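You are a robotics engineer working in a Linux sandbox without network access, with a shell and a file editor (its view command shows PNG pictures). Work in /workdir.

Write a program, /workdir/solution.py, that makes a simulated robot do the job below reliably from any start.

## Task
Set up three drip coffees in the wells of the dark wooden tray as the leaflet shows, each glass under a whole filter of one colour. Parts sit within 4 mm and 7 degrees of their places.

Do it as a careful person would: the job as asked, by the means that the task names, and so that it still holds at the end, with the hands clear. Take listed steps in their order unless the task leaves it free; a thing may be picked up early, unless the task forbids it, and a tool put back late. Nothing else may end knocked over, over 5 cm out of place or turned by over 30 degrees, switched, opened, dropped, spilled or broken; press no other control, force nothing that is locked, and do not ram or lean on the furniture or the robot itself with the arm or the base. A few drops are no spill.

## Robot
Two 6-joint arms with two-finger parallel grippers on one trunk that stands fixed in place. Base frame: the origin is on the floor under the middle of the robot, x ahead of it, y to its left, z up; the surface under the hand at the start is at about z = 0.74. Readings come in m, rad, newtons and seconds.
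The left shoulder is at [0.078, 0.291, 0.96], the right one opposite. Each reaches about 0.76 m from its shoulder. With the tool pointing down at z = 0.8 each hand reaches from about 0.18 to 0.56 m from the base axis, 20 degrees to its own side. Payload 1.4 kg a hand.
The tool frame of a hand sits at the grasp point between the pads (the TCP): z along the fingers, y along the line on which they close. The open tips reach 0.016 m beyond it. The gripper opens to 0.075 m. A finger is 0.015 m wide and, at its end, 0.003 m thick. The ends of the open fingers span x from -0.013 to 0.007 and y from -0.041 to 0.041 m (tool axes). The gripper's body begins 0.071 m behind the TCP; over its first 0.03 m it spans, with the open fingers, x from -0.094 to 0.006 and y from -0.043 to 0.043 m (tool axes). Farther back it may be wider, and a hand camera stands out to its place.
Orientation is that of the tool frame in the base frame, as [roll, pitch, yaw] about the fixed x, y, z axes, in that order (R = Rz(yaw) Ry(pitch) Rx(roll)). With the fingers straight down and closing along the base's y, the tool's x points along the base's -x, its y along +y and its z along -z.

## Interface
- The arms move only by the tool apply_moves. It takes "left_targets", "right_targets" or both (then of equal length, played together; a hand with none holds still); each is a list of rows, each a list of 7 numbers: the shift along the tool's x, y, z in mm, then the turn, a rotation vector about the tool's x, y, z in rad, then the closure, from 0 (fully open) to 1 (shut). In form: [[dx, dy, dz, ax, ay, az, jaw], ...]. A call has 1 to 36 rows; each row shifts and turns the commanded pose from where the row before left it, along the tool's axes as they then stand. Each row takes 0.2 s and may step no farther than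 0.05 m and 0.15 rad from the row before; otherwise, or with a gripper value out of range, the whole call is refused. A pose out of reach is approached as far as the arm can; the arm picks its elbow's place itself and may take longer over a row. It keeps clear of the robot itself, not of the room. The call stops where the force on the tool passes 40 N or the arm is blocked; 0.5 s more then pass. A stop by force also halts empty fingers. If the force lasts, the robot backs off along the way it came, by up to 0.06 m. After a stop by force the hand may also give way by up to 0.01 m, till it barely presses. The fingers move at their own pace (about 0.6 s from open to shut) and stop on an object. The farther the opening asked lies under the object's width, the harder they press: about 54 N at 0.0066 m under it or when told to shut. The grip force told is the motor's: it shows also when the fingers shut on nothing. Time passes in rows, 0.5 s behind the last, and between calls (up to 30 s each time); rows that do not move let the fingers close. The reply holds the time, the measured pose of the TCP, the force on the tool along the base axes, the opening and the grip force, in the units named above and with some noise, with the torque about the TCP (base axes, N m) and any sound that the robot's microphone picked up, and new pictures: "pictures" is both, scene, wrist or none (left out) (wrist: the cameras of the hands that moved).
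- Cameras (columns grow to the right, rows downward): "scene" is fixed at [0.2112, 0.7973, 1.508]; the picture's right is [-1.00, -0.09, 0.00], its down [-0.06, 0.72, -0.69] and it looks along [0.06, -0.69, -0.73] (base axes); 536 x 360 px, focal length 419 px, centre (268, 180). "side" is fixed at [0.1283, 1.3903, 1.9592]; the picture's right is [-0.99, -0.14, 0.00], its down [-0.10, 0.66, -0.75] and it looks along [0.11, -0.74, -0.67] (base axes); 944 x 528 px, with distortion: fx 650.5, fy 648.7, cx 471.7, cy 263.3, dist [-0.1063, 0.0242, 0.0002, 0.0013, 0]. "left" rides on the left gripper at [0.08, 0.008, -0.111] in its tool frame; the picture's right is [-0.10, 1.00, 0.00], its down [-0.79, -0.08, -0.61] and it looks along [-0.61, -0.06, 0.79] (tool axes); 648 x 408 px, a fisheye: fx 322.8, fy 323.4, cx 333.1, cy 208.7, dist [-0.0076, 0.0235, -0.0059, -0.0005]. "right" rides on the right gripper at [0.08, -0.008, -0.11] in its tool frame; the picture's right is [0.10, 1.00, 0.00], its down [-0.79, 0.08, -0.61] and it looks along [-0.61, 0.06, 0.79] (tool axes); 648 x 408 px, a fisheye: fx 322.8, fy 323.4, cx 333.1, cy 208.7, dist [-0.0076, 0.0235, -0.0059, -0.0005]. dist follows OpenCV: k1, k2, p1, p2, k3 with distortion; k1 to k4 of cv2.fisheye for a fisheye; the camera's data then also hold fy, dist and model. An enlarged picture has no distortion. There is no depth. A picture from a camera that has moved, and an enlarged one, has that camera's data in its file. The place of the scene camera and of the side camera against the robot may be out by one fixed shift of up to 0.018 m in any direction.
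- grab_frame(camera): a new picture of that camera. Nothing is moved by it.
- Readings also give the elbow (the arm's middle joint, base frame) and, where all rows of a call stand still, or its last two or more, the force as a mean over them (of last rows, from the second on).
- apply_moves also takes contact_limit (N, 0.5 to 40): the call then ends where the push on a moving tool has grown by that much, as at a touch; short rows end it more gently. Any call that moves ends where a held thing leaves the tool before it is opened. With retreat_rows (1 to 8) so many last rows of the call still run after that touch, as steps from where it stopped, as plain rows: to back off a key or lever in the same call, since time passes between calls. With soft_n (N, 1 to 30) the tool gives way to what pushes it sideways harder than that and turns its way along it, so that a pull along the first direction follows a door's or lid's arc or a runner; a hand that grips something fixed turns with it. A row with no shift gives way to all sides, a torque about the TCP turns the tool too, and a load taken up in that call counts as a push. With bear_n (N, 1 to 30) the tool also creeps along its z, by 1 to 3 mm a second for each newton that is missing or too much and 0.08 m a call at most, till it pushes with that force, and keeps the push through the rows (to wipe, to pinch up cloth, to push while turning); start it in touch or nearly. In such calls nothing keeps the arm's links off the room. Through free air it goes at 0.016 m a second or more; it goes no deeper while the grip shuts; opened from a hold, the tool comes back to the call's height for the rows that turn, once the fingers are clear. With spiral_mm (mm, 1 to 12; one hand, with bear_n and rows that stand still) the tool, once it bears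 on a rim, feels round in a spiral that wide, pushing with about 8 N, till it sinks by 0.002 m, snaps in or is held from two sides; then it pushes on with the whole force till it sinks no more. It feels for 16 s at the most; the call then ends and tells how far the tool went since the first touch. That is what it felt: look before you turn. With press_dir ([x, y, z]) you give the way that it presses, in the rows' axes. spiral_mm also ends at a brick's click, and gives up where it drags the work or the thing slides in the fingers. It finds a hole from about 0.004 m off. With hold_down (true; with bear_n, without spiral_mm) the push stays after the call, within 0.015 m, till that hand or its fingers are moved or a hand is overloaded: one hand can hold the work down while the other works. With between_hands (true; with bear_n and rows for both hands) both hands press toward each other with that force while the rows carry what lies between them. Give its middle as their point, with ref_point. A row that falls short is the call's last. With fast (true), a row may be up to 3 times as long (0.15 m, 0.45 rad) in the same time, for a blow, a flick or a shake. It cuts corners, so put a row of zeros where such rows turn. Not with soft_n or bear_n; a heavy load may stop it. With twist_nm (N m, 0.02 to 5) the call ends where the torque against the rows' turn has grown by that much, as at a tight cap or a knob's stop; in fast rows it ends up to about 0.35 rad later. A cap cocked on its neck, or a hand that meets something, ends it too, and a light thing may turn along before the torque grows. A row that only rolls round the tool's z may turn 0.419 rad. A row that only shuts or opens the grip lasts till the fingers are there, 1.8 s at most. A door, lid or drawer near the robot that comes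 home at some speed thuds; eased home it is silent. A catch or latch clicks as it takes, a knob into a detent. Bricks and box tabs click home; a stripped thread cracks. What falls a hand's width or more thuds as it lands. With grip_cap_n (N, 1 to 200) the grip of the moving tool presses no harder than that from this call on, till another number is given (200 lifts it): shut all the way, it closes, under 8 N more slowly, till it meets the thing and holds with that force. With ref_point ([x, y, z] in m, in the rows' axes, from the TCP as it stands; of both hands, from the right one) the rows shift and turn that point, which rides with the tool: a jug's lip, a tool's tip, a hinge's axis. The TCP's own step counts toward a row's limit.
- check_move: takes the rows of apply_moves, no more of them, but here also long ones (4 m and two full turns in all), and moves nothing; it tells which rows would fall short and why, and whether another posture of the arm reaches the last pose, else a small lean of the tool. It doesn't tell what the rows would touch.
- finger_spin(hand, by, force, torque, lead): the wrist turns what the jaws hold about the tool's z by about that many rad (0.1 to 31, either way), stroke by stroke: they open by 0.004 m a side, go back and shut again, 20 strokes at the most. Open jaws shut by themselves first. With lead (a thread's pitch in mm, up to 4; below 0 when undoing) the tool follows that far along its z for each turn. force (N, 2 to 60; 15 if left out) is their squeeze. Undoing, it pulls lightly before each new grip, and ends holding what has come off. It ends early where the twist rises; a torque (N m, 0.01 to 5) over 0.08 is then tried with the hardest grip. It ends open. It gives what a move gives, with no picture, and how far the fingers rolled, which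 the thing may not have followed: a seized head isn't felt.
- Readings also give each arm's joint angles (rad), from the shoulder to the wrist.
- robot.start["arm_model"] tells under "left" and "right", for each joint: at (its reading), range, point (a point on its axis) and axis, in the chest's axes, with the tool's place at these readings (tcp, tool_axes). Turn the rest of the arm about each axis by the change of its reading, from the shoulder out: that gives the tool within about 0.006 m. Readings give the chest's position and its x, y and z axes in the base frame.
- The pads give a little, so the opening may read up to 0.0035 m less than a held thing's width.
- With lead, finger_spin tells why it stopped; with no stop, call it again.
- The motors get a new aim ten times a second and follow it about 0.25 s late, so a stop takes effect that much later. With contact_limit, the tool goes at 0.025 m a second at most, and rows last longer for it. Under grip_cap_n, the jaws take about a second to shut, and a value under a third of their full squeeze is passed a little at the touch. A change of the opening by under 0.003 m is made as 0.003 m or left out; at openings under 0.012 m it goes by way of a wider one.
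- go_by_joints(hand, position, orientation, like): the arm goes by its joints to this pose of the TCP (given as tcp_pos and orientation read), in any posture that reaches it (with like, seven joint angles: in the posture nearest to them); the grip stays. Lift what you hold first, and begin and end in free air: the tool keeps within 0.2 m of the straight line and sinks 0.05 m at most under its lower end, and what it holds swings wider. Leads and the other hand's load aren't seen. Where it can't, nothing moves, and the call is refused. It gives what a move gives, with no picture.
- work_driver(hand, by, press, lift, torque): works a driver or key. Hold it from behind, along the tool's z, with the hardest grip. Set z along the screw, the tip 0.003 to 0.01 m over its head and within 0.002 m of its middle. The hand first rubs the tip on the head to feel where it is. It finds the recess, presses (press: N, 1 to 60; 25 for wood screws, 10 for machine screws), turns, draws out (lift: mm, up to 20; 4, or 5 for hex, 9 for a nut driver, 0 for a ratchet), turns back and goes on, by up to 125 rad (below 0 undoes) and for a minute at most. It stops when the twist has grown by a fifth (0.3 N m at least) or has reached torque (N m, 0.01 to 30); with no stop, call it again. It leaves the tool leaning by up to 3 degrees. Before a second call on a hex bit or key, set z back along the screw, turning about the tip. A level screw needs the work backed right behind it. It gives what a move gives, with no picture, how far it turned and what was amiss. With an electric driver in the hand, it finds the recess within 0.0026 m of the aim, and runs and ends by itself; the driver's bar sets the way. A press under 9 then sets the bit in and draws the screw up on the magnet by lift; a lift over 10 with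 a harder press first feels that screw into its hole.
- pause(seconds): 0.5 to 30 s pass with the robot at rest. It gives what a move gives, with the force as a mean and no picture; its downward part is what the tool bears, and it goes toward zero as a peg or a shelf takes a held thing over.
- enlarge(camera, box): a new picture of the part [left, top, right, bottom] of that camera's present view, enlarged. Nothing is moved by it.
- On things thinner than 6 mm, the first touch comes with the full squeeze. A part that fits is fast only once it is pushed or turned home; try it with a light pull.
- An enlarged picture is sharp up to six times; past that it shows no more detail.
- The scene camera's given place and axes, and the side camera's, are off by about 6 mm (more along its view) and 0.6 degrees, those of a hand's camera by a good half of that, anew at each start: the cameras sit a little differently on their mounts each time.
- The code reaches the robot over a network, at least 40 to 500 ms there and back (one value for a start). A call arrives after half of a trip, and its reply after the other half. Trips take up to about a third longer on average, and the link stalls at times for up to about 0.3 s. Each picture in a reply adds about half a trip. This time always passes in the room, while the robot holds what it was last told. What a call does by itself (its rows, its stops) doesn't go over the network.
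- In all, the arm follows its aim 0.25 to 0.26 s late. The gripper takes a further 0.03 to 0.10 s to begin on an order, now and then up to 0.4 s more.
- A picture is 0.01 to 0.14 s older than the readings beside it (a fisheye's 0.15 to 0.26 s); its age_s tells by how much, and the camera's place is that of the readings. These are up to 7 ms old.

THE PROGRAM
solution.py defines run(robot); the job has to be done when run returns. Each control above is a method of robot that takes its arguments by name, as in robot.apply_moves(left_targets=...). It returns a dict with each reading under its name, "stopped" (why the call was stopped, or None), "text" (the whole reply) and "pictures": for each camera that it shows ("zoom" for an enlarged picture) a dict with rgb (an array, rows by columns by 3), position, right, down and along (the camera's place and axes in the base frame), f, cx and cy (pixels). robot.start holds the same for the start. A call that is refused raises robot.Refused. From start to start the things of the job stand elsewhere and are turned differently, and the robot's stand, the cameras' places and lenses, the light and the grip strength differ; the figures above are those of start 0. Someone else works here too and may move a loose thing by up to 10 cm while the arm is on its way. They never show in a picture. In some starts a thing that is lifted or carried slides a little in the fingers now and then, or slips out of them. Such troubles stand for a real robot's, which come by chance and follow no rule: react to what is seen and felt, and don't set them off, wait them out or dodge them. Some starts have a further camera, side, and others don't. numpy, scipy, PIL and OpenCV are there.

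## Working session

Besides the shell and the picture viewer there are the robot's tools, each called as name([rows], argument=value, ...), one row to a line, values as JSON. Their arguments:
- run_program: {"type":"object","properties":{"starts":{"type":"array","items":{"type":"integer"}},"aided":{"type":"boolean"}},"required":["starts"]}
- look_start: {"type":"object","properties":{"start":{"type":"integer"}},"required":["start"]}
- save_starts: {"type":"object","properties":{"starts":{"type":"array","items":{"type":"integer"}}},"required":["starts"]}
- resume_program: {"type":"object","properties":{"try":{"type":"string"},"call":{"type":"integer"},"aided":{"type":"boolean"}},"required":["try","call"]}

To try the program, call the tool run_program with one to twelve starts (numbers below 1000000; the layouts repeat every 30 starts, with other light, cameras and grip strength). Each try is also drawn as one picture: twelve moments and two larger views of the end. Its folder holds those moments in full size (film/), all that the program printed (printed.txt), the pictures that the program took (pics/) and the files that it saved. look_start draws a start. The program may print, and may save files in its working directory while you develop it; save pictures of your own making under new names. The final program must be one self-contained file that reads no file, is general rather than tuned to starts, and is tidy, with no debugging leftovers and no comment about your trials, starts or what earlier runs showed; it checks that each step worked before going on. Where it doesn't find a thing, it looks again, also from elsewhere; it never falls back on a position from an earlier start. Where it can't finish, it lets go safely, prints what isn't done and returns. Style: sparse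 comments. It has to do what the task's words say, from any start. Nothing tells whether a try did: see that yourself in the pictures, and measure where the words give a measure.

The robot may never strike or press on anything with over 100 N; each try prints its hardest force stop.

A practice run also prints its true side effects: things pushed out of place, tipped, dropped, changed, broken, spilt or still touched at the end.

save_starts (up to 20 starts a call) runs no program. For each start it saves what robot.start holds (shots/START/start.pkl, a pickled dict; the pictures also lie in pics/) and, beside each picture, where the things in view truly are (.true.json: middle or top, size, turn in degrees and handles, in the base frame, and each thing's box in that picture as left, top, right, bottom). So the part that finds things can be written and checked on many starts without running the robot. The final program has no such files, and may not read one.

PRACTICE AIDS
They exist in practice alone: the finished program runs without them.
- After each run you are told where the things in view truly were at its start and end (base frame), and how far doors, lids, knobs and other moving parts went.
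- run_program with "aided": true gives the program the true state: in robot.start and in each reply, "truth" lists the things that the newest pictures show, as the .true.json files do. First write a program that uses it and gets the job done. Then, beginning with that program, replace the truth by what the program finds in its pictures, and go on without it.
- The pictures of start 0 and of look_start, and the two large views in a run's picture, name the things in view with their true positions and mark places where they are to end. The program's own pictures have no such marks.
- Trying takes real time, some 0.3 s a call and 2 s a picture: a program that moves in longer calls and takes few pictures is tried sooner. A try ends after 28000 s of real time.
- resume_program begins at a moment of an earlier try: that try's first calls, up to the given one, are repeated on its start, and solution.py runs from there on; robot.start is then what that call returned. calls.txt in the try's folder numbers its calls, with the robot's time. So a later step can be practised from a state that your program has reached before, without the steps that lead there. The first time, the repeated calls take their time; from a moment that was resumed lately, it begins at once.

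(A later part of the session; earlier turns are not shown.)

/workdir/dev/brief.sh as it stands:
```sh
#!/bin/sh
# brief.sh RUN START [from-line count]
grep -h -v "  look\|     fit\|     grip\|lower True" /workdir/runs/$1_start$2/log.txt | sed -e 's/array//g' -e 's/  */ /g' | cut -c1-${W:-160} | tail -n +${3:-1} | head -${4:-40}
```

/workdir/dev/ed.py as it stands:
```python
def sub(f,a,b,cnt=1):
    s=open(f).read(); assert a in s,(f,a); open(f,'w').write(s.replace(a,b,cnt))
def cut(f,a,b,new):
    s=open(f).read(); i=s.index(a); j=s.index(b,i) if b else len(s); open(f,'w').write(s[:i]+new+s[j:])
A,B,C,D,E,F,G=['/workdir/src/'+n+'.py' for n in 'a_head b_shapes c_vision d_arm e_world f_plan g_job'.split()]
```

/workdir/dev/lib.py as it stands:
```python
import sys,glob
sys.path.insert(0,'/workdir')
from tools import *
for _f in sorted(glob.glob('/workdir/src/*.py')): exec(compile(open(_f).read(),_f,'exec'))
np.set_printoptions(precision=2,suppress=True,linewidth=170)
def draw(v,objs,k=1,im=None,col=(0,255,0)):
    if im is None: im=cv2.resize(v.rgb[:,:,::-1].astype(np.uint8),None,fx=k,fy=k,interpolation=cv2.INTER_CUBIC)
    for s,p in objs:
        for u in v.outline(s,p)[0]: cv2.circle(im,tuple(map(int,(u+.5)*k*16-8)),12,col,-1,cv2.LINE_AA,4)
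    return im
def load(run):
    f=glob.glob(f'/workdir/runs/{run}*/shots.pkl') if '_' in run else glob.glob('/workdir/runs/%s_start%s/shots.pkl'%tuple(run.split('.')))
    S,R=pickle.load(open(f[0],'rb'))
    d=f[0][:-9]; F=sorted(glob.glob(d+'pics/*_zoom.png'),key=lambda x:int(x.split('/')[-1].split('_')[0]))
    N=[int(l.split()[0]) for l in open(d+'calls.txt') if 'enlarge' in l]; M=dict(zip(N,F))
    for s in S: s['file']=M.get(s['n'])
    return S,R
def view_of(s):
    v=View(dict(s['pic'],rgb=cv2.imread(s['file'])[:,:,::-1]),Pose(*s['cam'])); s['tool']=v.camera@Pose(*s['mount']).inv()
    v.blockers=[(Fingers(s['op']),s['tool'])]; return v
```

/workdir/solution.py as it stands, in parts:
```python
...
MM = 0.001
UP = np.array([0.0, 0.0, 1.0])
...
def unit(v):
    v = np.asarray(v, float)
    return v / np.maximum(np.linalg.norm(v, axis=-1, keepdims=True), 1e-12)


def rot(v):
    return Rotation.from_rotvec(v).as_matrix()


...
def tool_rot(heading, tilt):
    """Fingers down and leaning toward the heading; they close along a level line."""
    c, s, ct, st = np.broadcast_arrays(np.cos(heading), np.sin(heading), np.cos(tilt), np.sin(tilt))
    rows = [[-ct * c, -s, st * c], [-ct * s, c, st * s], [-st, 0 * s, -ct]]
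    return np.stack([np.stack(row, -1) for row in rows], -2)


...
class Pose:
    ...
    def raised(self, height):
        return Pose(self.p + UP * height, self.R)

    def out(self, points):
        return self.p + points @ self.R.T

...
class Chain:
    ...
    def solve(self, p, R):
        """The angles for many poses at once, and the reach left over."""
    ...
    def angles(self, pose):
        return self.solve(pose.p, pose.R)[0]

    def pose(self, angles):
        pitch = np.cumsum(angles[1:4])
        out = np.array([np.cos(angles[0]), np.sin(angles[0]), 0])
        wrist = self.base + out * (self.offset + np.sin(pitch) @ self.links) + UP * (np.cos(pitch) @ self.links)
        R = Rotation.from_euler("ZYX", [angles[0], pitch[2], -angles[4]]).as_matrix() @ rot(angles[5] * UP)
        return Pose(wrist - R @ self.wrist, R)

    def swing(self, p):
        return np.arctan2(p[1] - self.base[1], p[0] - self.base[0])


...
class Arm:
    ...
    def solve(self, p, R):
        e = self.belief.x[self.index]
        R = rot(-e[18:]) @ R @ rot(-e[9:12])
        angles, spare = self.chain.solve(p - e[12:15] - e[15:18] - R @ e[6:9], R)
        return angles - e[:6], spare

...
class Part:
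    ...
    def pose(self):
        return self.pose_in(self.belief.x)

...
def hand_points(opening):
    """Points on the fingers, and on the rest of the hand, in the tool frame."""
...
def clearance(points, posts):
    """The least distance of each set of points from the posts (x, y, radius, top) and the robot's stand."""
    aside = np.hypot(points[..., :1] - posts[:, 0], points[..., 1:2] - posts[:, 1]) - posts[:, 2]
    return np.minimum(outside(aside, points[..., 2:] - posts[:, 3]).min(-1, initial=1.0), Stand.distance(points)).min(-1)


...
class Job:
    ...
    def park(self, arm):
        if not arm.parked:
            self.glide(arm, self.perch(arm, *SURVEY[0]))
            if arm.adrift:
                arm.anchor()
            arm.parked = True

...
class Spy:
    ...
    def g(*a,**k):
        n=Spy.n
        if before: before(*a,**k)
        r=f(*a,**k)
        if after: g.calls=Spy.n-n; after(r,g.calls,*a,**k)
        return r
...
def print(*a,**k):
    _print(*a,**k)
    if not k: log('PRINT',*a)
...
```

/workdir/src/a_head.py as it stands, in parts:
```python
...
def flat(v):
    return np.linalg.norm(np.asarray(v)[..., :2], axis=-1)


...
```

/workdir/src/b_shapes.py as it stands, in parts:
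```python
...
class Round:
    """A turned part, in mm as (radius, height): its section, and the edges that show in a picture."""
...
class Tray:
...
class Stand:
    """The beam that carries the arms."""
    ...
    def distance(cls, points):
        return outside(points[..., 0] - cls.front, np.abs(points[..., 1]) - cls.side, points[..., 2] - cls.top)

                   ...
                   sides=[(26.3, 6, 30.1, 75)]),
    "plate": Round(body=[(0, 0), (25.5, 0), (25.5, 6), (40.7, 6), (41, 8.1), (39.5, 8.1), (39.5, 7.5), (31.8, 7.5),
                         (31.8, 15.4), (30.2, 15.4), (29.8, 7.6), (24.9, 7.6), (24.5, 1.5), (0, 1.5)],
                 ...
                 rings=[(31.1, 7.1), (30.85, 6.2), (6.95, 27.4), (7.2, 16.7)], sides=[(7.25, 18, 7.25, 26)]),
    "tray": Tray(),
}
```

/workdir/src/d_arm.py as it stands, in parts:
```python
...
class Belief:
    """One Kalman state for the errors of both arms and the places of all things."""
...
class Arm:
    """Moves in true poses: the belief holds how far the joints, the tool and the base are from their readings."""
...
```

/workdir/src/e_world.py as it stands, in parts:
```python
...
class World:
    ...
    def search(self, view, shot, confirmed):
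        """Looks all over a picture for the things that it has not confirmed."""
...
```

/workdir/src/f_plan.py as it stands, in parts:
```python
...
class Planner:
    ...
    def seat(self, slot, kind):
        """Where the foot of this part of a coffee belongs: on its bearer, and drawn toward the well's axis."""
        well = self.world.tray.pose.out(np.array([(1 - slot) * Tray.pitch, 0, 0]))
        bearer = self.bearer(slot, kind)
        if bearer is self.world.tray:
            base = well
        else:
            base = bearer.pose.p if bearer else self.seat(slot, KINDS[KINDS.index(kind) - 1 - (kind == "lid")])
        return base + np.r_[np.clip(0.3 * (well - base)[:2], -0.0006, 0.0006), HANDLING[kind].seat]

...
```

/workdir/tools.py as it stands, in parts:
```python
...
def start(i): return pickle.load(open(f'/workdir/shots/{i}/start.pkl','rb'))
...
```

View /workdir/v/show.png

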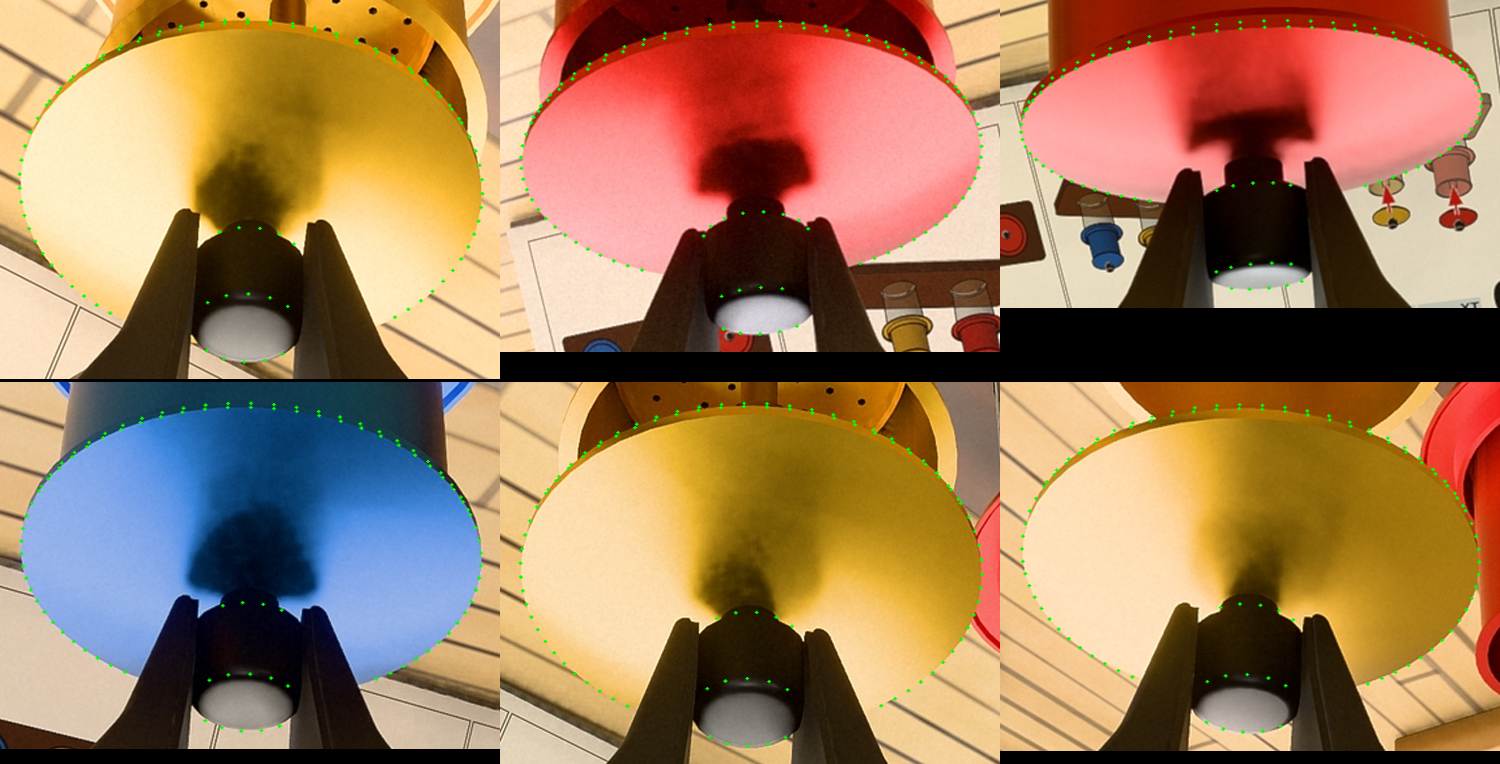

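```bash
cd /workdir && sed -i "s/^C=\[\]/if kind=='lid': sh.body=np.array([(0,0),(25,0),(25,6),(30.9,6),(30.9,7.9),(5,12),(5,15.5),(7.2,17.5),(7.1,26.5),(6,27.9),(0,27.9)])*MM\nif kind=='plate': sh.body=np.array([(0,0),(25.5,0),(25.5,6),(40.9,6),(40.9,8.4),(40,8.4),(40,7.4),(31.9,7.4),(31.9,15.4),(30.4,15.4),(30.4,7.4),(25.1,7.4),(25.1,1.5),(0,1.5)])*MM\nC=[]/" dev/recal.py && (python3 dev/recal.py lid "[(31,8,0),(31,6,1),(6.1,28,0),(7.3,18,1)]" > v/r1.txt &  python3 dev/recal.py plate "[(41,8.5,0),(41,6,1),(39.9,8.5,-1),(32,15.5,1),(30.3,15.5,-1),(25,7.5,-1)]" > v/r2.txt; wait); cat v/r1.txt v/r2.txt
```

```text
lid 120 q 0.610 p10 0.53 [[31.0, 8.0], [30.86, 6.21], [6.14, 28.32], [7.52, 18.34]] [0.71 0.63 0.31 0.17]
lid 120 q 0.774 p10 0.69 [[31.0, 8.0], [30.88, 6.32], [6.12, 28.48], [7.59, 18.44]] [0.85 0.88 0.51 0.23]
lid 120 q 0.793 p10 0.71 [[31.0, 8.0], [30.86, 6.3], [6.09, 28.53], [7.61, 18.44]] [0.86 0.87 0.6  0.25]
lid 120 q 0.797 p10 0.71 [[31.0, 8.0], [30.88, 6.32], [6.06, 28.55], [7.61, 18.43]] [0.86 0.88 0.62 0.25]
lid 120 q 0.797 p10 0.71 [[31.0, 8.0], [30.86, 6.3], [6.05, 28.55], [7.61, 18.38]] [0.86 0.87 0.63 0.25]
plate 120 q 0.729 p10 0.64 [[41.0, 8.5], [41.12, 6.23], [39.9, 8.48], [31.98, 15.46], [30.43, 15.37], [25.11, 7.42]] [0.81 0.18 0.73 0.83 0.89 0.83]
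plate 120 q 0.736 p10 0.65 [[41.0, 8.5], [41.18, 6.38], [39.91, 8.47], [31.98, 15.46], [30.44, 15.35], [25.11, 7.4]] [0.8  0.23 0.74 0.81 0.9  0.85]
plate 120 q 0.736 p10 0.65 [[41.0, 8.5], [41.21, 6.48], [39.91, 8.45], [31.98, 15.46], [30.44, 15.34], [25.11, 7.39]] [0.79 0.27 0.74 0.8  0.9  0.84]
plate 120 q 0.740 p10 0.66 [[41.0, 8.5], [41.22, 6.54], [39.91, 8.46], [31.99, 15.47], [30.44, 15.34], [25.11, 7.39]] [0.8  0.27 0.74 0.81 0.9  0.85]
plate 120 q 0.742 p10 0.66 [[41.0, 8.5], [41.22, 6.59], [39.91, 8.47], [31.99, 15.47], [30.44, 15.35], [25.11, 7.4]] [0.8  0.26 0.74 0.82 0.9  0.85]
```

```bash
cd /workdir && python3 - <<'E'
import sys; sys.path.insert(0,'dev')
from ed import *
cut(B,'    "plate": Round(','    "tray": Tray(),','''    "plate": Round(body=[(0, 0), (25.5, 0), (25.5, 6), (40.1, 6), (40.9, 8.4), (40, 8.4), (40, 7.4), (31.9, 7.4),
                         (31.9, 15.4), (30.5, 15.3), (30.5, 7.3), (25.2, 7.3), (25.2, 1.5), (0, 1.5)],
                   rings=[(41, 8.5)], near=[(40.25, 5.8), (32, 15.47)], far=[(39.9, 8.5), (30.4, 15.4), (25.1, 7.4)]),
    "chamber": Round(body=[(0, 0), (26, 0), (27.5, 2.3), (27.5, 53.5), (29.5, 53.5), (29.5, 56), (26.6, 56),
                           (26.6, 22), (0, 22)],
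                     rings=[(26.56, 56), (29.5, 56), (27.56, 2.25)], sides=[(27.55, 5, 27.55, 52)]),
    "press": Round(body=[(0, 0), (24.3, 0.9), (24.4, 3.9), (23.5, 3.9), (23.5, 1.8), (2.8, 1.8), (2.8, 19), (5.7, 21),
                         (5.4, 32.7), (0, 32.7)],
                   rings=[(24.5, 4), (5.45, 32.75)], near=[(24.42, 0.9)], far=[(23.4, 4)],
                   sides=[(5.75, 22, 5.75, 31), (2.85, 5, 2.85, 18)]),
    "lid": Round(body=[(0, 0), (25, 0), (25, 6), (30.8, 6), (30.9, 7.6), (5, 12), (5, 15.5), (7.2, 17.5),
                       (7.1, 26.5), (6, 28.1), (0, 28.1)],
                 rings=[(31, 7.7), (6.05, 28.2)], near=[(30.87, 6)], sides=[(7.25, 18, 7.25, 26)]),
''')
sub(F,'np.clip(0.3 * (well - base)[:2], -0.0006, 0.0006)','np.clip(0.5 * (well - base)[:2], -0.0007, 0.0007)')
E
W=140 dev/brief.sh 020 103 1 200 | grep -v "placed\|picked True" | sed -n 1,60p
```

```text
 7 15 calibrate left True [ 79.7 6.1 -103.3]
 31 58 calibrate right True [ 80.5 -9.7 -113.4]
 51 92 left dq [-0.1 0.2 0.2 -2.8 -0.8 2.9] tool [-1.9 0.4 -3.6] [ 0.1 -0.5 0.7] base [-7.3 2.7 -0.7]
 51 92 right dq [-0.4 0.8 -0.4 -0.1 0.7 1.8] tool [-0.3 1.1 -3.5] [-0.1 0.0 0.3] base [ 1.6 -0.2 -0.1]
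 51 92 unsure
 51 92 PICK clear glass left tilt 0.3 cost 0.0 slot 0 spot None
 105 206 PICK clear glass left tilt 0.3 cost 0.0 slot 1 spot None
 155 280 PICK clear glass left tilt 0.4 cost 1.2 slot 2 spot None
 214 370 PICK red plate left tilt 0.3 cost 0.0 slot 0 spot None
 257 437 PICK gold plate left tilt 0.4 cost 0.2 slot 1 spot None
 302 507 PICK blue plate left tilt 0.5 cost 0.7 slot 2 spot None
 353 586 PICK blue chamber right tilt 0.3 cost 0.0 slot 2 spot None
 408 675 PICK red chamber right tilt 0.4 cost 1.1 slot 0 spot None
 457 750 PICK gold chamber right tilt 0.1 cost 2.3 slot 1 spot None
 465 770 picked False open 74.7
 465 770 HUNT gold chamber
 471 779 hunted 6 ('gold chamber', True, ([ 209.5, -171.3, 740.0]))
 471 779 PICK gold chamber right tilt 0.2 cost 0.7 slot 1 spot None
 496 813 lower False 15 off [ 73.3 -72.3 179.4] turn [-1.9 28.4 8.4] spare 330 F [ 0.1 -0.9 -0.7]
 496 813 PRINT Trouble: the fingers do not get down to the gold chamber
 496 813 RECOVER
 509 840 PICK gold chamber right tilt 0.2 cost 0.7 slot 1 spot None
 518 862 picked False open 74.7
 518 862 HUNT gold chamber
 533 892 hunted 15 ('gold chamber', True, ([ 209.7, -171.4, 740.0]))
 533 892 PICK gold chamber right tilt 0.2 cost 0.7 slot 1 spot None
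 541 907 picked False open 74.7
 541 907 HUNT gold chamber
 556 936 hunted 15 ('gold chamber', True, ([ 209.6, -171.5, 740.0]))
 556 936 PICK gold chamber right tilt 0.2 cost 0.7 slot 1 spot None
 564 952 picked False open 74.7
 564 952 HUNT gold chamber
 576 975 hunted 12 ('gold chamber', True, ([ 209.8, -171.4, 740.0]))
 576 975 PICK gold chamber right tilt 0.2 cost 0.6 slot 1 spot None
 584 990 picked False open 74.7
 584 990 HUNT gold chamber
 599 1020 hunted 15 ('gold chamber', True, ([ 209.7, -171.4, 740.0]))
 599 1020 PICK gold chamber right tilt 0.2 cost 0.7 slot 1 spot None
 607 1035 picked False open 74.7
 607 1035 HUNT gold chamber
 622 1064 hunted 15 ('gold chamber', True, ([ 209.8, -171.4, 740.0]))
 622 1064 PICK gold chamber right tilt 0.2 cost 0.7 slot 1 spot None
 630 1080 picked False open 74.7
 630 1080 HUNT gold chamber
 642 1103 hunted 12 ('gold chamber', True, ([ 209.9, -171.5, 740.0]))
 642 1103 PICK gold chamber right tilt 0.2 cost 0.6 slot 1 spot None
 650 1118 picked False open 74.7
 650 1118 HUNT gold chamber
 665 1148 hunted 15 ('gold chamber', True, ([ 209.8, -171.4, 740.0]))
 665 1148 PICK gold chamber right tilt 0.2 cost 0.7 slot 1 spot None
 673 1164 picked False open 74.7
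 673 1164 PICK red press left tilt 0.3 cost 0.1 slot 0 spot None
 723 1248 PICK blue press right tilt 0.4 cost 0.5 slot 2 spot None
 798 1366 PICK blue lid right tilt 0.4 cost 0.2 slot 2 spot None
 856 1454 PICK red lid right tilt 0.5 cost 0.6 slot 0 spot None
 914 1561 PRINT Not in place: gold chamber, gold press, gold lid
 914 1561 PRINT VERDICT ['gold chamber d233 t0 z0.740', 'gold press d271 t0 z0.740', 'gold lid d345 t0 z0.740'] worst 344.9
 914 1561 PRINT calls 914 sim 1560.7 real 1168
```

```bash
cd /workdir && ls runs/020_start103; sed -n 472,482p runs/020_start103/calls.txt | cut -c1-330; grep -n "lower False\|Trouble" runs/020_start1{05,06,09,13}/log.txt | cut -c1-200; W=140 dev/brief.sh 020 109 1 200 | grep -v "placed\|picked True" | sed -n 3,16p
```

```text
calls.txt
film
film.png
log.txt
pics
printed.txt
shots.pkl
solution.py
472 782.7 s apply_moves
473 783.9 s apply_moves
474 785.4 s pause
475 785.9 s enlarge
476 788.3 s apply_moves
477 789.9 s pause
478 790.4 s enlarge
479 791.9 s apply_moves
480 793.4 s pause
481 793.9 s enlarge
482 795.5 s apply_moves
runs/020_start105/log.txt:155: 151   210   lower False 14 off [0.0 2.0 8.5] turn [0.1 0.0 0.0] spare 52 F [-4.8  3.8 -2.2]
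runs/020_start105/log.txt:439: 542   630   lower False 22 off [0.0 0.1 0.8] turn [-0.0 -0.4  0.1] spare 40 F [-3.5  0.3  1.5]
runs/020_start105/log.txt:440: 542   630 PRINT Trouble: the fingers do not get down to the red chamber
runs/020_start105/log.txt:474: 616   729   lower False 19 off [1.7 1.6 2.2] turn [ 0.8 -0.5 -0.1] spare 76 F [1.3 1.5 3.1]
runs/020_start105/log.txt:501: 647   776 PRINT Trouble: the left arm stopped: stopped in row 5 (left hand): the held thing left the tool; the commanded pose is now the measured one
runs/020_start105/log.txt:503: 653   782 PRINT Trouble: the red chamber has left the fingers
runs/020_start106/log.txt:136: 162   264   lower False 19 off [ 2.4 -3.8 14.7] turn [-0.4 -0.6 -0.2] spare 156 F [ 5.4 -3.4 -2.4]
runs/020_start106/log.txt:178: 259   388   lower False 34 off [ 0.1 -0.8 14.2] turn [-0.3 -0.3 -0.0] spare 59 F [-2.4  3.5  7.7]
runs/020_start106/log.txt:182: 281   413   lower False 20 off [ 1.5 -1.7 14.4] turn [-0.7 -0.7  0.0] spare 60 F [-0.2  0.6 13.0]
runs/020_start106/log.txt:200: 327   469   lower False 27 off [ 1.2 -1.5  5.9] turn [-0.6 -0.2 -0.1] spare 54 F [-3.8  5.1  3.0]
runs/020_start106/log.txt:880: 828  1249   lower False 22 off [-0.7  1.3  8.0] turn [ 0.5 -0.2 -0.0] spare 48 F [ 0.3 -0.7  2.6]
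runs/020_start113/log.txt:671: 877  1157   lower False 13 off [20.6 -1.4 68.2] turn [-0.4 -8.1 -0.2] spare 326 F [-0.3 -0.2 -2.8]
runs/020_start113/log.txt:672: 877  1157 PRINT Trouble: the fingers do not get down to the blue press
runs/020_start113/log.txt:840:1134  1510   lower False 27 off [0.2 0.6 1.1] turn [ 0.3 -0.2 -0.0] spare 43 F [-0.2 -0.7 10.0]
 51 76 HUNT gold plate red chamber blue chamber
 119 261 hunted 68 ('gold plate', True, ([587.9, 319.4, 763.8])) ('red chamber', True, ([ 589.2, -326.0, 740.0])) ('blue chamber', True, ([ 
 119 261 left dq [ 1.0 0.0 -0.4 -0.1 -2.6 2.3] tool [-0.5 -0.2 -4.3] [-0.0 -0.0 0.6] base [-2.2 0.2 -5.7]
 119 261 right dq [-0.1 0.3 -0.3 -0.1 0.3 -2.0] tool [-0.3 0.0 -5.6] [-0.0 -0.1 -0.5] base [ 0.2 0.3 -3.4]
 119 261 unsure
 119 261 PICK clear glass left tilt 0.3 cost 0.0 slot 0 spot None
 167 320 PICK clear glass left tilt 0.3 cost 0.1 slot 1 spot None
 234 395 PICK clear glass left tilt 0.1 cost 1.1 slot None spot [0.2 0.0 0.7]
 245 412 picked False open 73.8
 245 412 HUNT clear glass
 251 420 hunted 6 ('clear glass', True, ([199.9, 217.7, 740.0]))
 251 420 PICK clear glass left tilt 0.1 cost 1.1 slot None spot [0.2 0.0 0.7]
 262 438 picked False open 73.8
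 262 438 HUNT clear glass
```

```bash
cd /workdir && cat > dev/x_check.py <<'E'

def rows_to(a,b):
    shift,turn=(b-a).reshape(2,3)@a.R
    return [*map(float,np.r_[shift/MM,turn]),0.0]
def run(robot):
    J=Job(robot); L,R=J.arms
    for a in J.arms: J.park(a)
    for arm,p,turn,tilt in ((R,(.21,-.171,.79),0,.2),(R,(.21,-.171,.79),-.6,.2),(R,(.26,-.171,.79),0,.2),(L,(.2,.218,.81),0,.1),(R,(.18,.12,.775),1.8,.8)):
        p=np.array(p); g=Pose(p,tool_rot(arm.chain.swing(p)+turn,tilt)); path=[arm.aim]+[g.raised(h) for h in np.arange(.2,-.001,-.04)]
        rep=robot.check_move(**{arm.name+'_targets':[rows_to(a,b) for a,b in zip(path,path[1:])]})
        print(p,turn,tilt,{k:v for k,v in rep.items() if k!='truth'})
E
cat src/*.py dev/x_check.py > solution.py
```

```text
(no output)
```

run_program(starts=[103], aided=true)

```text
start 103: the program ran to its end; ended at 15 s after 9 calls; force stops 0; side effects: none; picture: runs/021_start103/film.png
truly, at the start (base frame, m): coffee tray middle [0.382, -0.02, 0.749], turned -88.0 degrees; coffee glass middle [0.238, 0.315, 0.779], turned 70.0 degrees; red filter plate middle [0.475, 0.398, 0.772], turned -92.0 degrees; red filter chamber middle [0.506, -0.123, 0.768], turned 0.0 degrees; red filter press middle [0.261, 0.048, 0.756], turned -102.0 degrees; red filter lid middle [0.28, -0.472, 0.754], turned -162.0 degrees; coffee glass middle [0.253, 0.171, 0.779], turned -99.0 degrees; gold filter plate middle [0.595, 0.395, 0.772], turned -92.0 degrees; gold filter chamber middle [0.206, -0.261, 0.768], turned 160.0 degrees; gold filter press middle [0.458, -0.28, 0.756], turned 94.0 degrees; gold filter lid middle [0.434, -0.361, 0.754], turned 88.0 degrees; coffee glass middle [0.503, 0.189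, 0.779], turned -94.0 degrees; blue filter plate middle [0.356, 0.402, 0.772], turned -92.0 degrees; blue filter chamber middle [0.303, -0.308, 0.768], turned 23.0 degrees; blue filter press middle [0.498, 0.038, 0.756], turned 38.0 degrees; blue filter lid middle [0.554, -0.376, 0.754], turned -92.0 degrees
truly, at the end (base frame, m): coffee tray middle [0.382, -0.02, 0.749], turned -88.0 degrees; coffee glass middle [0.238, 0.315, 0.779], turned 70.0 degrees; red filter plate middle [0.475, 0.398, 0.772], turned -92.0 degrees; red filter chamber middle [0.506, -0.123, 0.768], turned 0.0 degrees; red filter press middle [0.261, 0.048, 0.756], turned -102.0 degrees; red filter lid middle [0.28, -0.472, 0.754], turned -162.0 degrees; coffee glass middle [0.253, 0.171, 0.779], turned -99.0 degrees; gold filter plate middle [0.595, 0.395, 0.772], turned -92.0 degrees; gold filter chamber middle [0.206, -0.261, 0.768], turned 160.0 degrees; gold filter press middle [0.458, -0.28, 0.756], turned 94.0 degrees; gold filter lid middle [0.434, -0.361, 0.754], turned 88.0 degrees; coffee glass middle [0.503, 0.189, 0.779], turned -94.0 degrees; blue filter plate middle [0.356, 0.402, 0.772], turned -92.0 degrees; blue filter chamber middle [0.303, -0.308, 0.768], turned 23.0 degrees; blue filter press middle [0.498, 0.038, 0.756], turned 38.0 degrees; blue filter lid middle [0.554, -0.376, 0.754], turned -92.0 degrees
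[ 0.21  -0.171  0.79 ] 0 0.2 {'stopped': None, 'text': "right hand would fall short: row 6 (row 6: the arm would meet the robot's body; short by 0.03 m and 0.0 rad; no clear posture reaches the last pose from here; it does with the tool turned by [-0.175, 0.192, 0.0] rad about the base axes)", 'right hand would fall short': "row 6 (row 6: the arm would meet the robot's body; short by 0.03 m and 0.0 rad; no clear posture reaches the last pose from here; it does with the tool turned by [-0.175, 0.192, 0.0] rad about the base axes)", 'pictures': {}}
[ 0.21  -0.171  0.79 ] -0.6 0.2 {'stopped': None, 'text': 'every row is in reach', 'every row is in reach': '', 'pictures': {}}
[ 0.26  -0.171  0.79 ] 0 0.2 {'stopped': None, 'text': 'every row is in reach', 'every row is in reach': '', 'pictures': {}}
[0.2   0.218 0.81 ] 0 0.1 {'stopped': None, 'text': "left hand would fall short: row 4, 5, 6 (row 4: the arm would meet the robot's body; short by 0.017 m and 0.0 rad; no clear posture reaches the last pose from here; it does with the tool turned by [-0.227, 0.14, -0.017] rad about the base axes)", 'left hand would fall short': "row 4, 5, 6 (row 4: the arm would meet the robot's body; short by 0.017 m and 0.0 rad; no clear posture reaches the last pose from here; it does with the tool turned by [-0.227, 0.14, -0.017] rad about the base axes)", 'pictures': {}}
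[0.18  0.12  0.775] 1.8 0.8 {'stopped': None, 'text': 'right hand would fall short: row 1, 2, 3, 4, 5, 6 (row 1: joint 4 at its end (1 is at the shoulder); short by 0.472 m and 1.553 rad; no clear posture reaches the last pose from here)', 'right hand would fall short': 'row 1, 2, 3, 4, 5, 6 (row 1: joint 4 at its end (1 is at the shoulder); short by 0.472 m and 1.553 rad; no clear posture reaches the last pose from here)', 'pictures': {}}
```

```bash
cd /workdir && cat > dev/x_check.py <<'E'

import pickle,re
def rows_to(a,b,jaw):
    shift,turn=(b-a).reshape(2,3)@a.R
    return [*map(float,np.r_[shift/MM,turn]),jaw]
def run(robot):
    J=Job(robot); L,R=J.arms; rng=np.random.default_rng(0); out=[]
    for a in J.arms: J.park(a)
    while len(out)<1300:
        arm=J.arms[rng.integers(2)]; p=np.array([rng.uniform(.17,.3),arm.side*rng.uniform(-.25,.55),rng.uniform(.76,1.0)]); turn=rng.uniform(-2,2)*rng.choice([.5,1]); tilt=rng.uniform(-.3,1)
        g=Pose(p,tool_rot(arm.chain.swing(p)+turn,tilt)); out_=rot(UP*arm.chain.swing(p))[:,0]
        d=unit([UP,out_,np.array([1,0,0]),UP+out_][rng.integers(4)])
        line_=[Pose(p+d*h,g.R) for h in np.linspace(.14,0,15)]
        Q=[arm.chain.solve(q.p,q.R) for q in line_]
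        if any((q<arm.chain.low+.03).any() or (q>arm.chain.high-.03).any() or s<.005 for q,s in Q): continue
        pts=np.vstack(hand_points(.075)); posts=np.array([[*arm.chain.base[:2],.055,1.2]])
        if clearance(g.out(pts)[None],posts)[0]>.05 and rng.random()<.9 or clearance(line_[0].out(pts)[None],posts)[0]<.03: continue
        q0=arm.chain.angles(arm.aim); pre=[arm.chain.pose(q0+(Q[0][0]-q0)*k/10) for k in range(10)]
        path=[arm.aim]+[q.raised(.05*np.sin(k/10*np.pi)) for k,q in enumerate(pre)][1:]+line_; jaw=float(rng.choice([0,.5]))
        try: rep=robot.check_move(**{arm.name+'_targets':[rows_to(a,b,jaw) for a,b in zip(path,path[1:])]})
        except robot.Refused as e: continue
        out.append((arm.name,[(q.p,q.R) for q in path],jaw,rep['text']))
    pickle.dump(out,open('check.pkl','wb'))
E
cat src/*.py dev/x_check.py > solution.py
```

```text
(no output)
```

run_program(starts=[103], aided=true)

```text
start 103: the program ran to its end; ended at 700 s after 1304 calls; force stops 0; side effects: none; picture: runs/022_start103/film.png
truly, at the start (base frame, m): coffee tray middle [0.382, -0.02, 0.749], turned -88.0 degrees; coffee glass middle [0.238, 0.315, 0.779], turned 70.0 degrees; red filter plate middle [0.475, 0.398, 0.772], turned -92.0 degrees; red filter chamber middle [0.506, -0.123, 0.768], turned 0.0 degrees; red filter press middle [0.261, 0.048, 0.756], turned -102.0 degrees; red filter lid middle [0.28, -0.472, 0.754], turned -162.0 degrees; coffee glass middle [0.253, 0.171, 0.779], turned -99.0 degrees; gold filter plate middle [0.595, 0.395, 0.772], turned -92.0 degrees; gold filter chamber middle [0.206, -0.261, 0.768], turned 160.0 degrees; gold filter press middle [0.458, -0.28, 0.756], turned 94.0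 degrees; gold filter lid middle [0.434, -0.361, 0.754], turned 88.0 degrees; coffee glass middle [0.503, 0.189, 0.779], turned -94.0 degrees; blue filter plate middle [0.356, 0.402, 0.772], turned -92.0 degrees; blue filter chamber middle [0.303, -0.308, 0.768], turned 23.0 degrees; blue filter press middle [0.498, 0.038, 0.756], turned 38.0 degrees; blue filter lid middle [0.554, -0.376, 0.754], turned -92.0 degrees
truly, at the end (base frame, m): coffee tray middle [0.382, -0.02, 0.749], turned -88.0 degrees; coffee glass middle [0.238, 0.315, 0.779], turned 70.0 degrees; red filter plate middle [0.475, 0.398, 0.772], turned -92.0 degrees; red filter chamber middle [0.506, -0.123, 0.768], turned 0.0 degrees; red filter press middle [0.261, 0.048, 0.756], turned -102.0 degrees; red filter lid middle [0.28, -0.472, 0.754], turned -162.0 degrees; coffee glass middle [0.253, 0.171, 0.779], turned -99.0 degrees; gold filter plate middle [0.595, 0.395, 0.772], turned -92.0 degrees; gold filter chamber middle [0.206, -0.261, 0.768], turned 160.0 degrees; gold filter press middle [0.458, -0.28, 0.756], turned 94.0 degrees; gold filter lid middle [0.434, -0.361, 0.754], turned 88.0 degrees; coffee glass middle [0.503, 0.189, 0.779], turned -94.0 degrees; blue filter plate middle [0.356, 0.402, 0.772], turned -92.0 degrees; blue filter chamber middle [0.303, -0.308, 0.768], turned 23.0 degrees; blue filter press middle [0.498, 0.038, 0.756], turned 38.0 degrees; blue filter lid middle [0.554, -0.376, 0.754], turned -92.0 degrees
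```

```bash
cd /workdir && cat > dev/chk.py <<'E'
from lib import *
import re
from collections import Counter
class Rob: pass
r=Rob(); r.start=start(0); b=Belief(); arms={n:Arm(r,n,b) for n in('left','right')}
O=pickle.load(open('runs/022_start103/check.pkl','rb')); C=Counter(); Bd=[]; Free=[]
for name,path,jaw,text in O:
    m=re.search(r'\(row (\d+): (.*?); short by ([\d.]+) m and ([\d.]+)',text)
    if not m: C['free']+=1; Free.append((name,Pose(*path[-1]),jaw)); continue
    row=int(m[1]); C[m[2],row>10]+=1
    if row>11 and 'body' in m[2]:
        a,g=Pose(*path[row-1]),Pose(*path[row]); Bd.append((name,Pose(g.p+unit(a.p-g.p)*float(m[3]),g.R),jaw,float(m[3])))
def desc(name,g,jaw):
    arm=arms[name]; pts=np.vstack(hand_points(.075*(1-jaw))); P=g.out(pts); st=Stand.distance(P); k=st.argmin()
    rad=flat(P-arm.chain.base); j=rad.argmin()
    return st[k],pts[k],rad[j],P[j,2],pts[j],arm.chain.angles(g)
if __name__=='__main__':
    print(C); np.set_printoptions(precision=0)
    D=[desc(*x[:3]) for x in Bd]; F=[desc(*x) for x in Free]
    st=np.array([d[0] for d in D])*1e3; rad=np.array([d[2] for d in D])*1e3
    print('boundary: stand gap hist',np.histogram(st,np.arange(-30,100,5))[0]); print('free     stand gap hist',np.histogram([d[0]*1e3 for d in F],np.arange(-30,100,5))[0])
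    print('short',np.histogram([x[3]*1e3 for x in Bd],np.arange(0,22,2))[0])
    from collections import defaultdict
    G=defaultdict(list)
    for d in D:
        if d[2]>.11: G[tuple((d[1]*1e3*[1,0,1]).round())].append(d[0]*1e3)
    for k,v in sorted(G.items()): print(np.array(k),len(v),np.percentile(v,[0,25,50,75,100]))
    for d in sorted(D,key=lambda d:d[3])[::3]:
        if d[0]>.03: print('%.0f rad %.0f z %.0f'%(d[0]*1e3,d[2]*1e3,d[3]*1e3),d[4]*1e3,np.degrees(d[5]))
E
python3 dev/chk.py
```

```text
Counter({'free': 815, ("the arm would meet the robot's body", True): 330, ('joint 4 at its end (1 is at the shoulder)', False): 155})
boundary: stand gap hist [  0   2   5   8  21 119  53  27  27  17   3   3   5   3   3   0   2   2   2   5   3   1   1   5   1]
free     stand gap hist [ 0  0  3  7 13 23 28 45 45 44 59 65 58 58 59 64 31 27 22 17 17 16  7 15 12]
short [ 0  1 90 56 75 84 24  0  0  0]
[ -94.   -0. -101.] 1 [17. 17. 17. 17. 17.]
[-94.  -0. -71.] 3 [ 9. 11. 14. 15. 16.]
[-94.   0. -52.] 15 [-5. -3.  1.  9. 16.]
[-60.  -0. -52.] 4 [ 1.  2.  9. 17. 20.]
[-46.   0. -30.] 4 [-3. -0.  1.  3.  7.]
[-30.  -0. -12.] 3 [-1.  0.  1.  2.  3.]
[-25.  -0. -52.] 3 [-2. -2. -1. -1.  0.]
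[-20.   0. -30.] 1 [1. 1. 1. 1. 1.]
[-17.  -0.   2.] 3 [-1. -1. -1.  5. 10.]
[-5.  0. 16.] 3 [-4. -3. -2. -1. -0.]
[ 1. -0. 16.] 1 [-3. -3. -3. -3. -3.]
[   7.    0. -101.] 1 [15. 15. 15. 15. 15.]
[  7.  -0. -71.] 5 [ 6. 16. 17. 17. 18.]
[  7.  -0. -52.] 28 [-3. -0.  3. 12. 19.]
[  7.  -0. -30.] 13 [-3.  2.  9. 11. 16.]
[  7.  -0. -12.] 5 [-2. -2.  2.  3. 16.]
[ 7. -0.  2.] 4 [-1.  1.  5. 11. 16.]
[ 7.  0. 16.] 13 [-6. -4. -3.  7.  8.]
[  72.   -0. -125.] 2 [1. 2. 4. 6. 8.]
[  86.    0. -142.] 7 [-15. -11.  -7.  -6.  -3.]
[  89.   -0. -111.] 27 [-15.  -2.  -1.  -0.   4.]
[ 102.   -0. -129.] 52 [-24.  -6.  -4.  -2.   6.]
34 rad 45 z 909 [ 102.   20. -129.] [ -6. -27. 145.  35.   8. -15.]
43 rad 32 z 914 [ 102.  -20. -129.] [ 31. -49. 148.  46. -16.  22.]
62 rad 62 z 932 [ 102.    0. -129.] [ -7. -41. 142.  37.  -1.   1.]
52 rad 64 z 961 [ 102.  -20. -129.] [  4. -27. 135.  53. -10.  28.]
87 rad 65 z 964 [ 102.   20. -129.] [-28. -39. 134.  54.  19. -30.]
60 rad 63 z 966 [ 102.  -20. -129.] [-11. -15. 130.  52.  -2.   7.]
98 rad 64 z 968 [ 102.  -20. -129.] [  1. -40. 133.  46.  -8.   9.]
37 rad 63 z 974 [  86.  -20. -142.] [  5. -33. 138.  57. -13.  33.]
40 rad 59 z 980 [ 102.  -20. -129.] [-40. -26. 129.  54.  -2.   5.]
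81 rad 62 z 981 [ 102.   20. -129.] [ -1. -18. 128.  56.   1.  -4.]
44 rad 55 z 1005 [ 102.   20. -129.] [  3. -10. 125.  66.   0.  -7.]
71 rad 44 z 1008 [ 102.   20. -129.] [-18. -28. 125.  64.   2.  -7.]
109 rad 33 z 1012 [ 102.   20. -129.] [ 26. -46. 125.  62.   4.  -5.]
57 rad 35 z 1076 [  -9.   32. -240.] [-16. -53. 145.  36.  22. -16.]
55 rad 35 z 1097 [  -9.  -32. -240.] [-24. -52. 141.  47. -22.  22.]
90 rad 49 z 1112 [  -9.    0. -240.] [ -1. -50. 138.  41.   4.  -3.]
98 rad 49 z 1120 [  -9.  -32. -240.] [ -3. -49. 136.  42.  -7.   6.]
107 rad 44 z 1128 [  -9.    0. -240.] [ -4. -51. 134.  44.   0.  -0.]
134 rad 21 z 1155 [  -9.  -32. -240.] [ 24. -55. 128.  55. -11.   9.]
```

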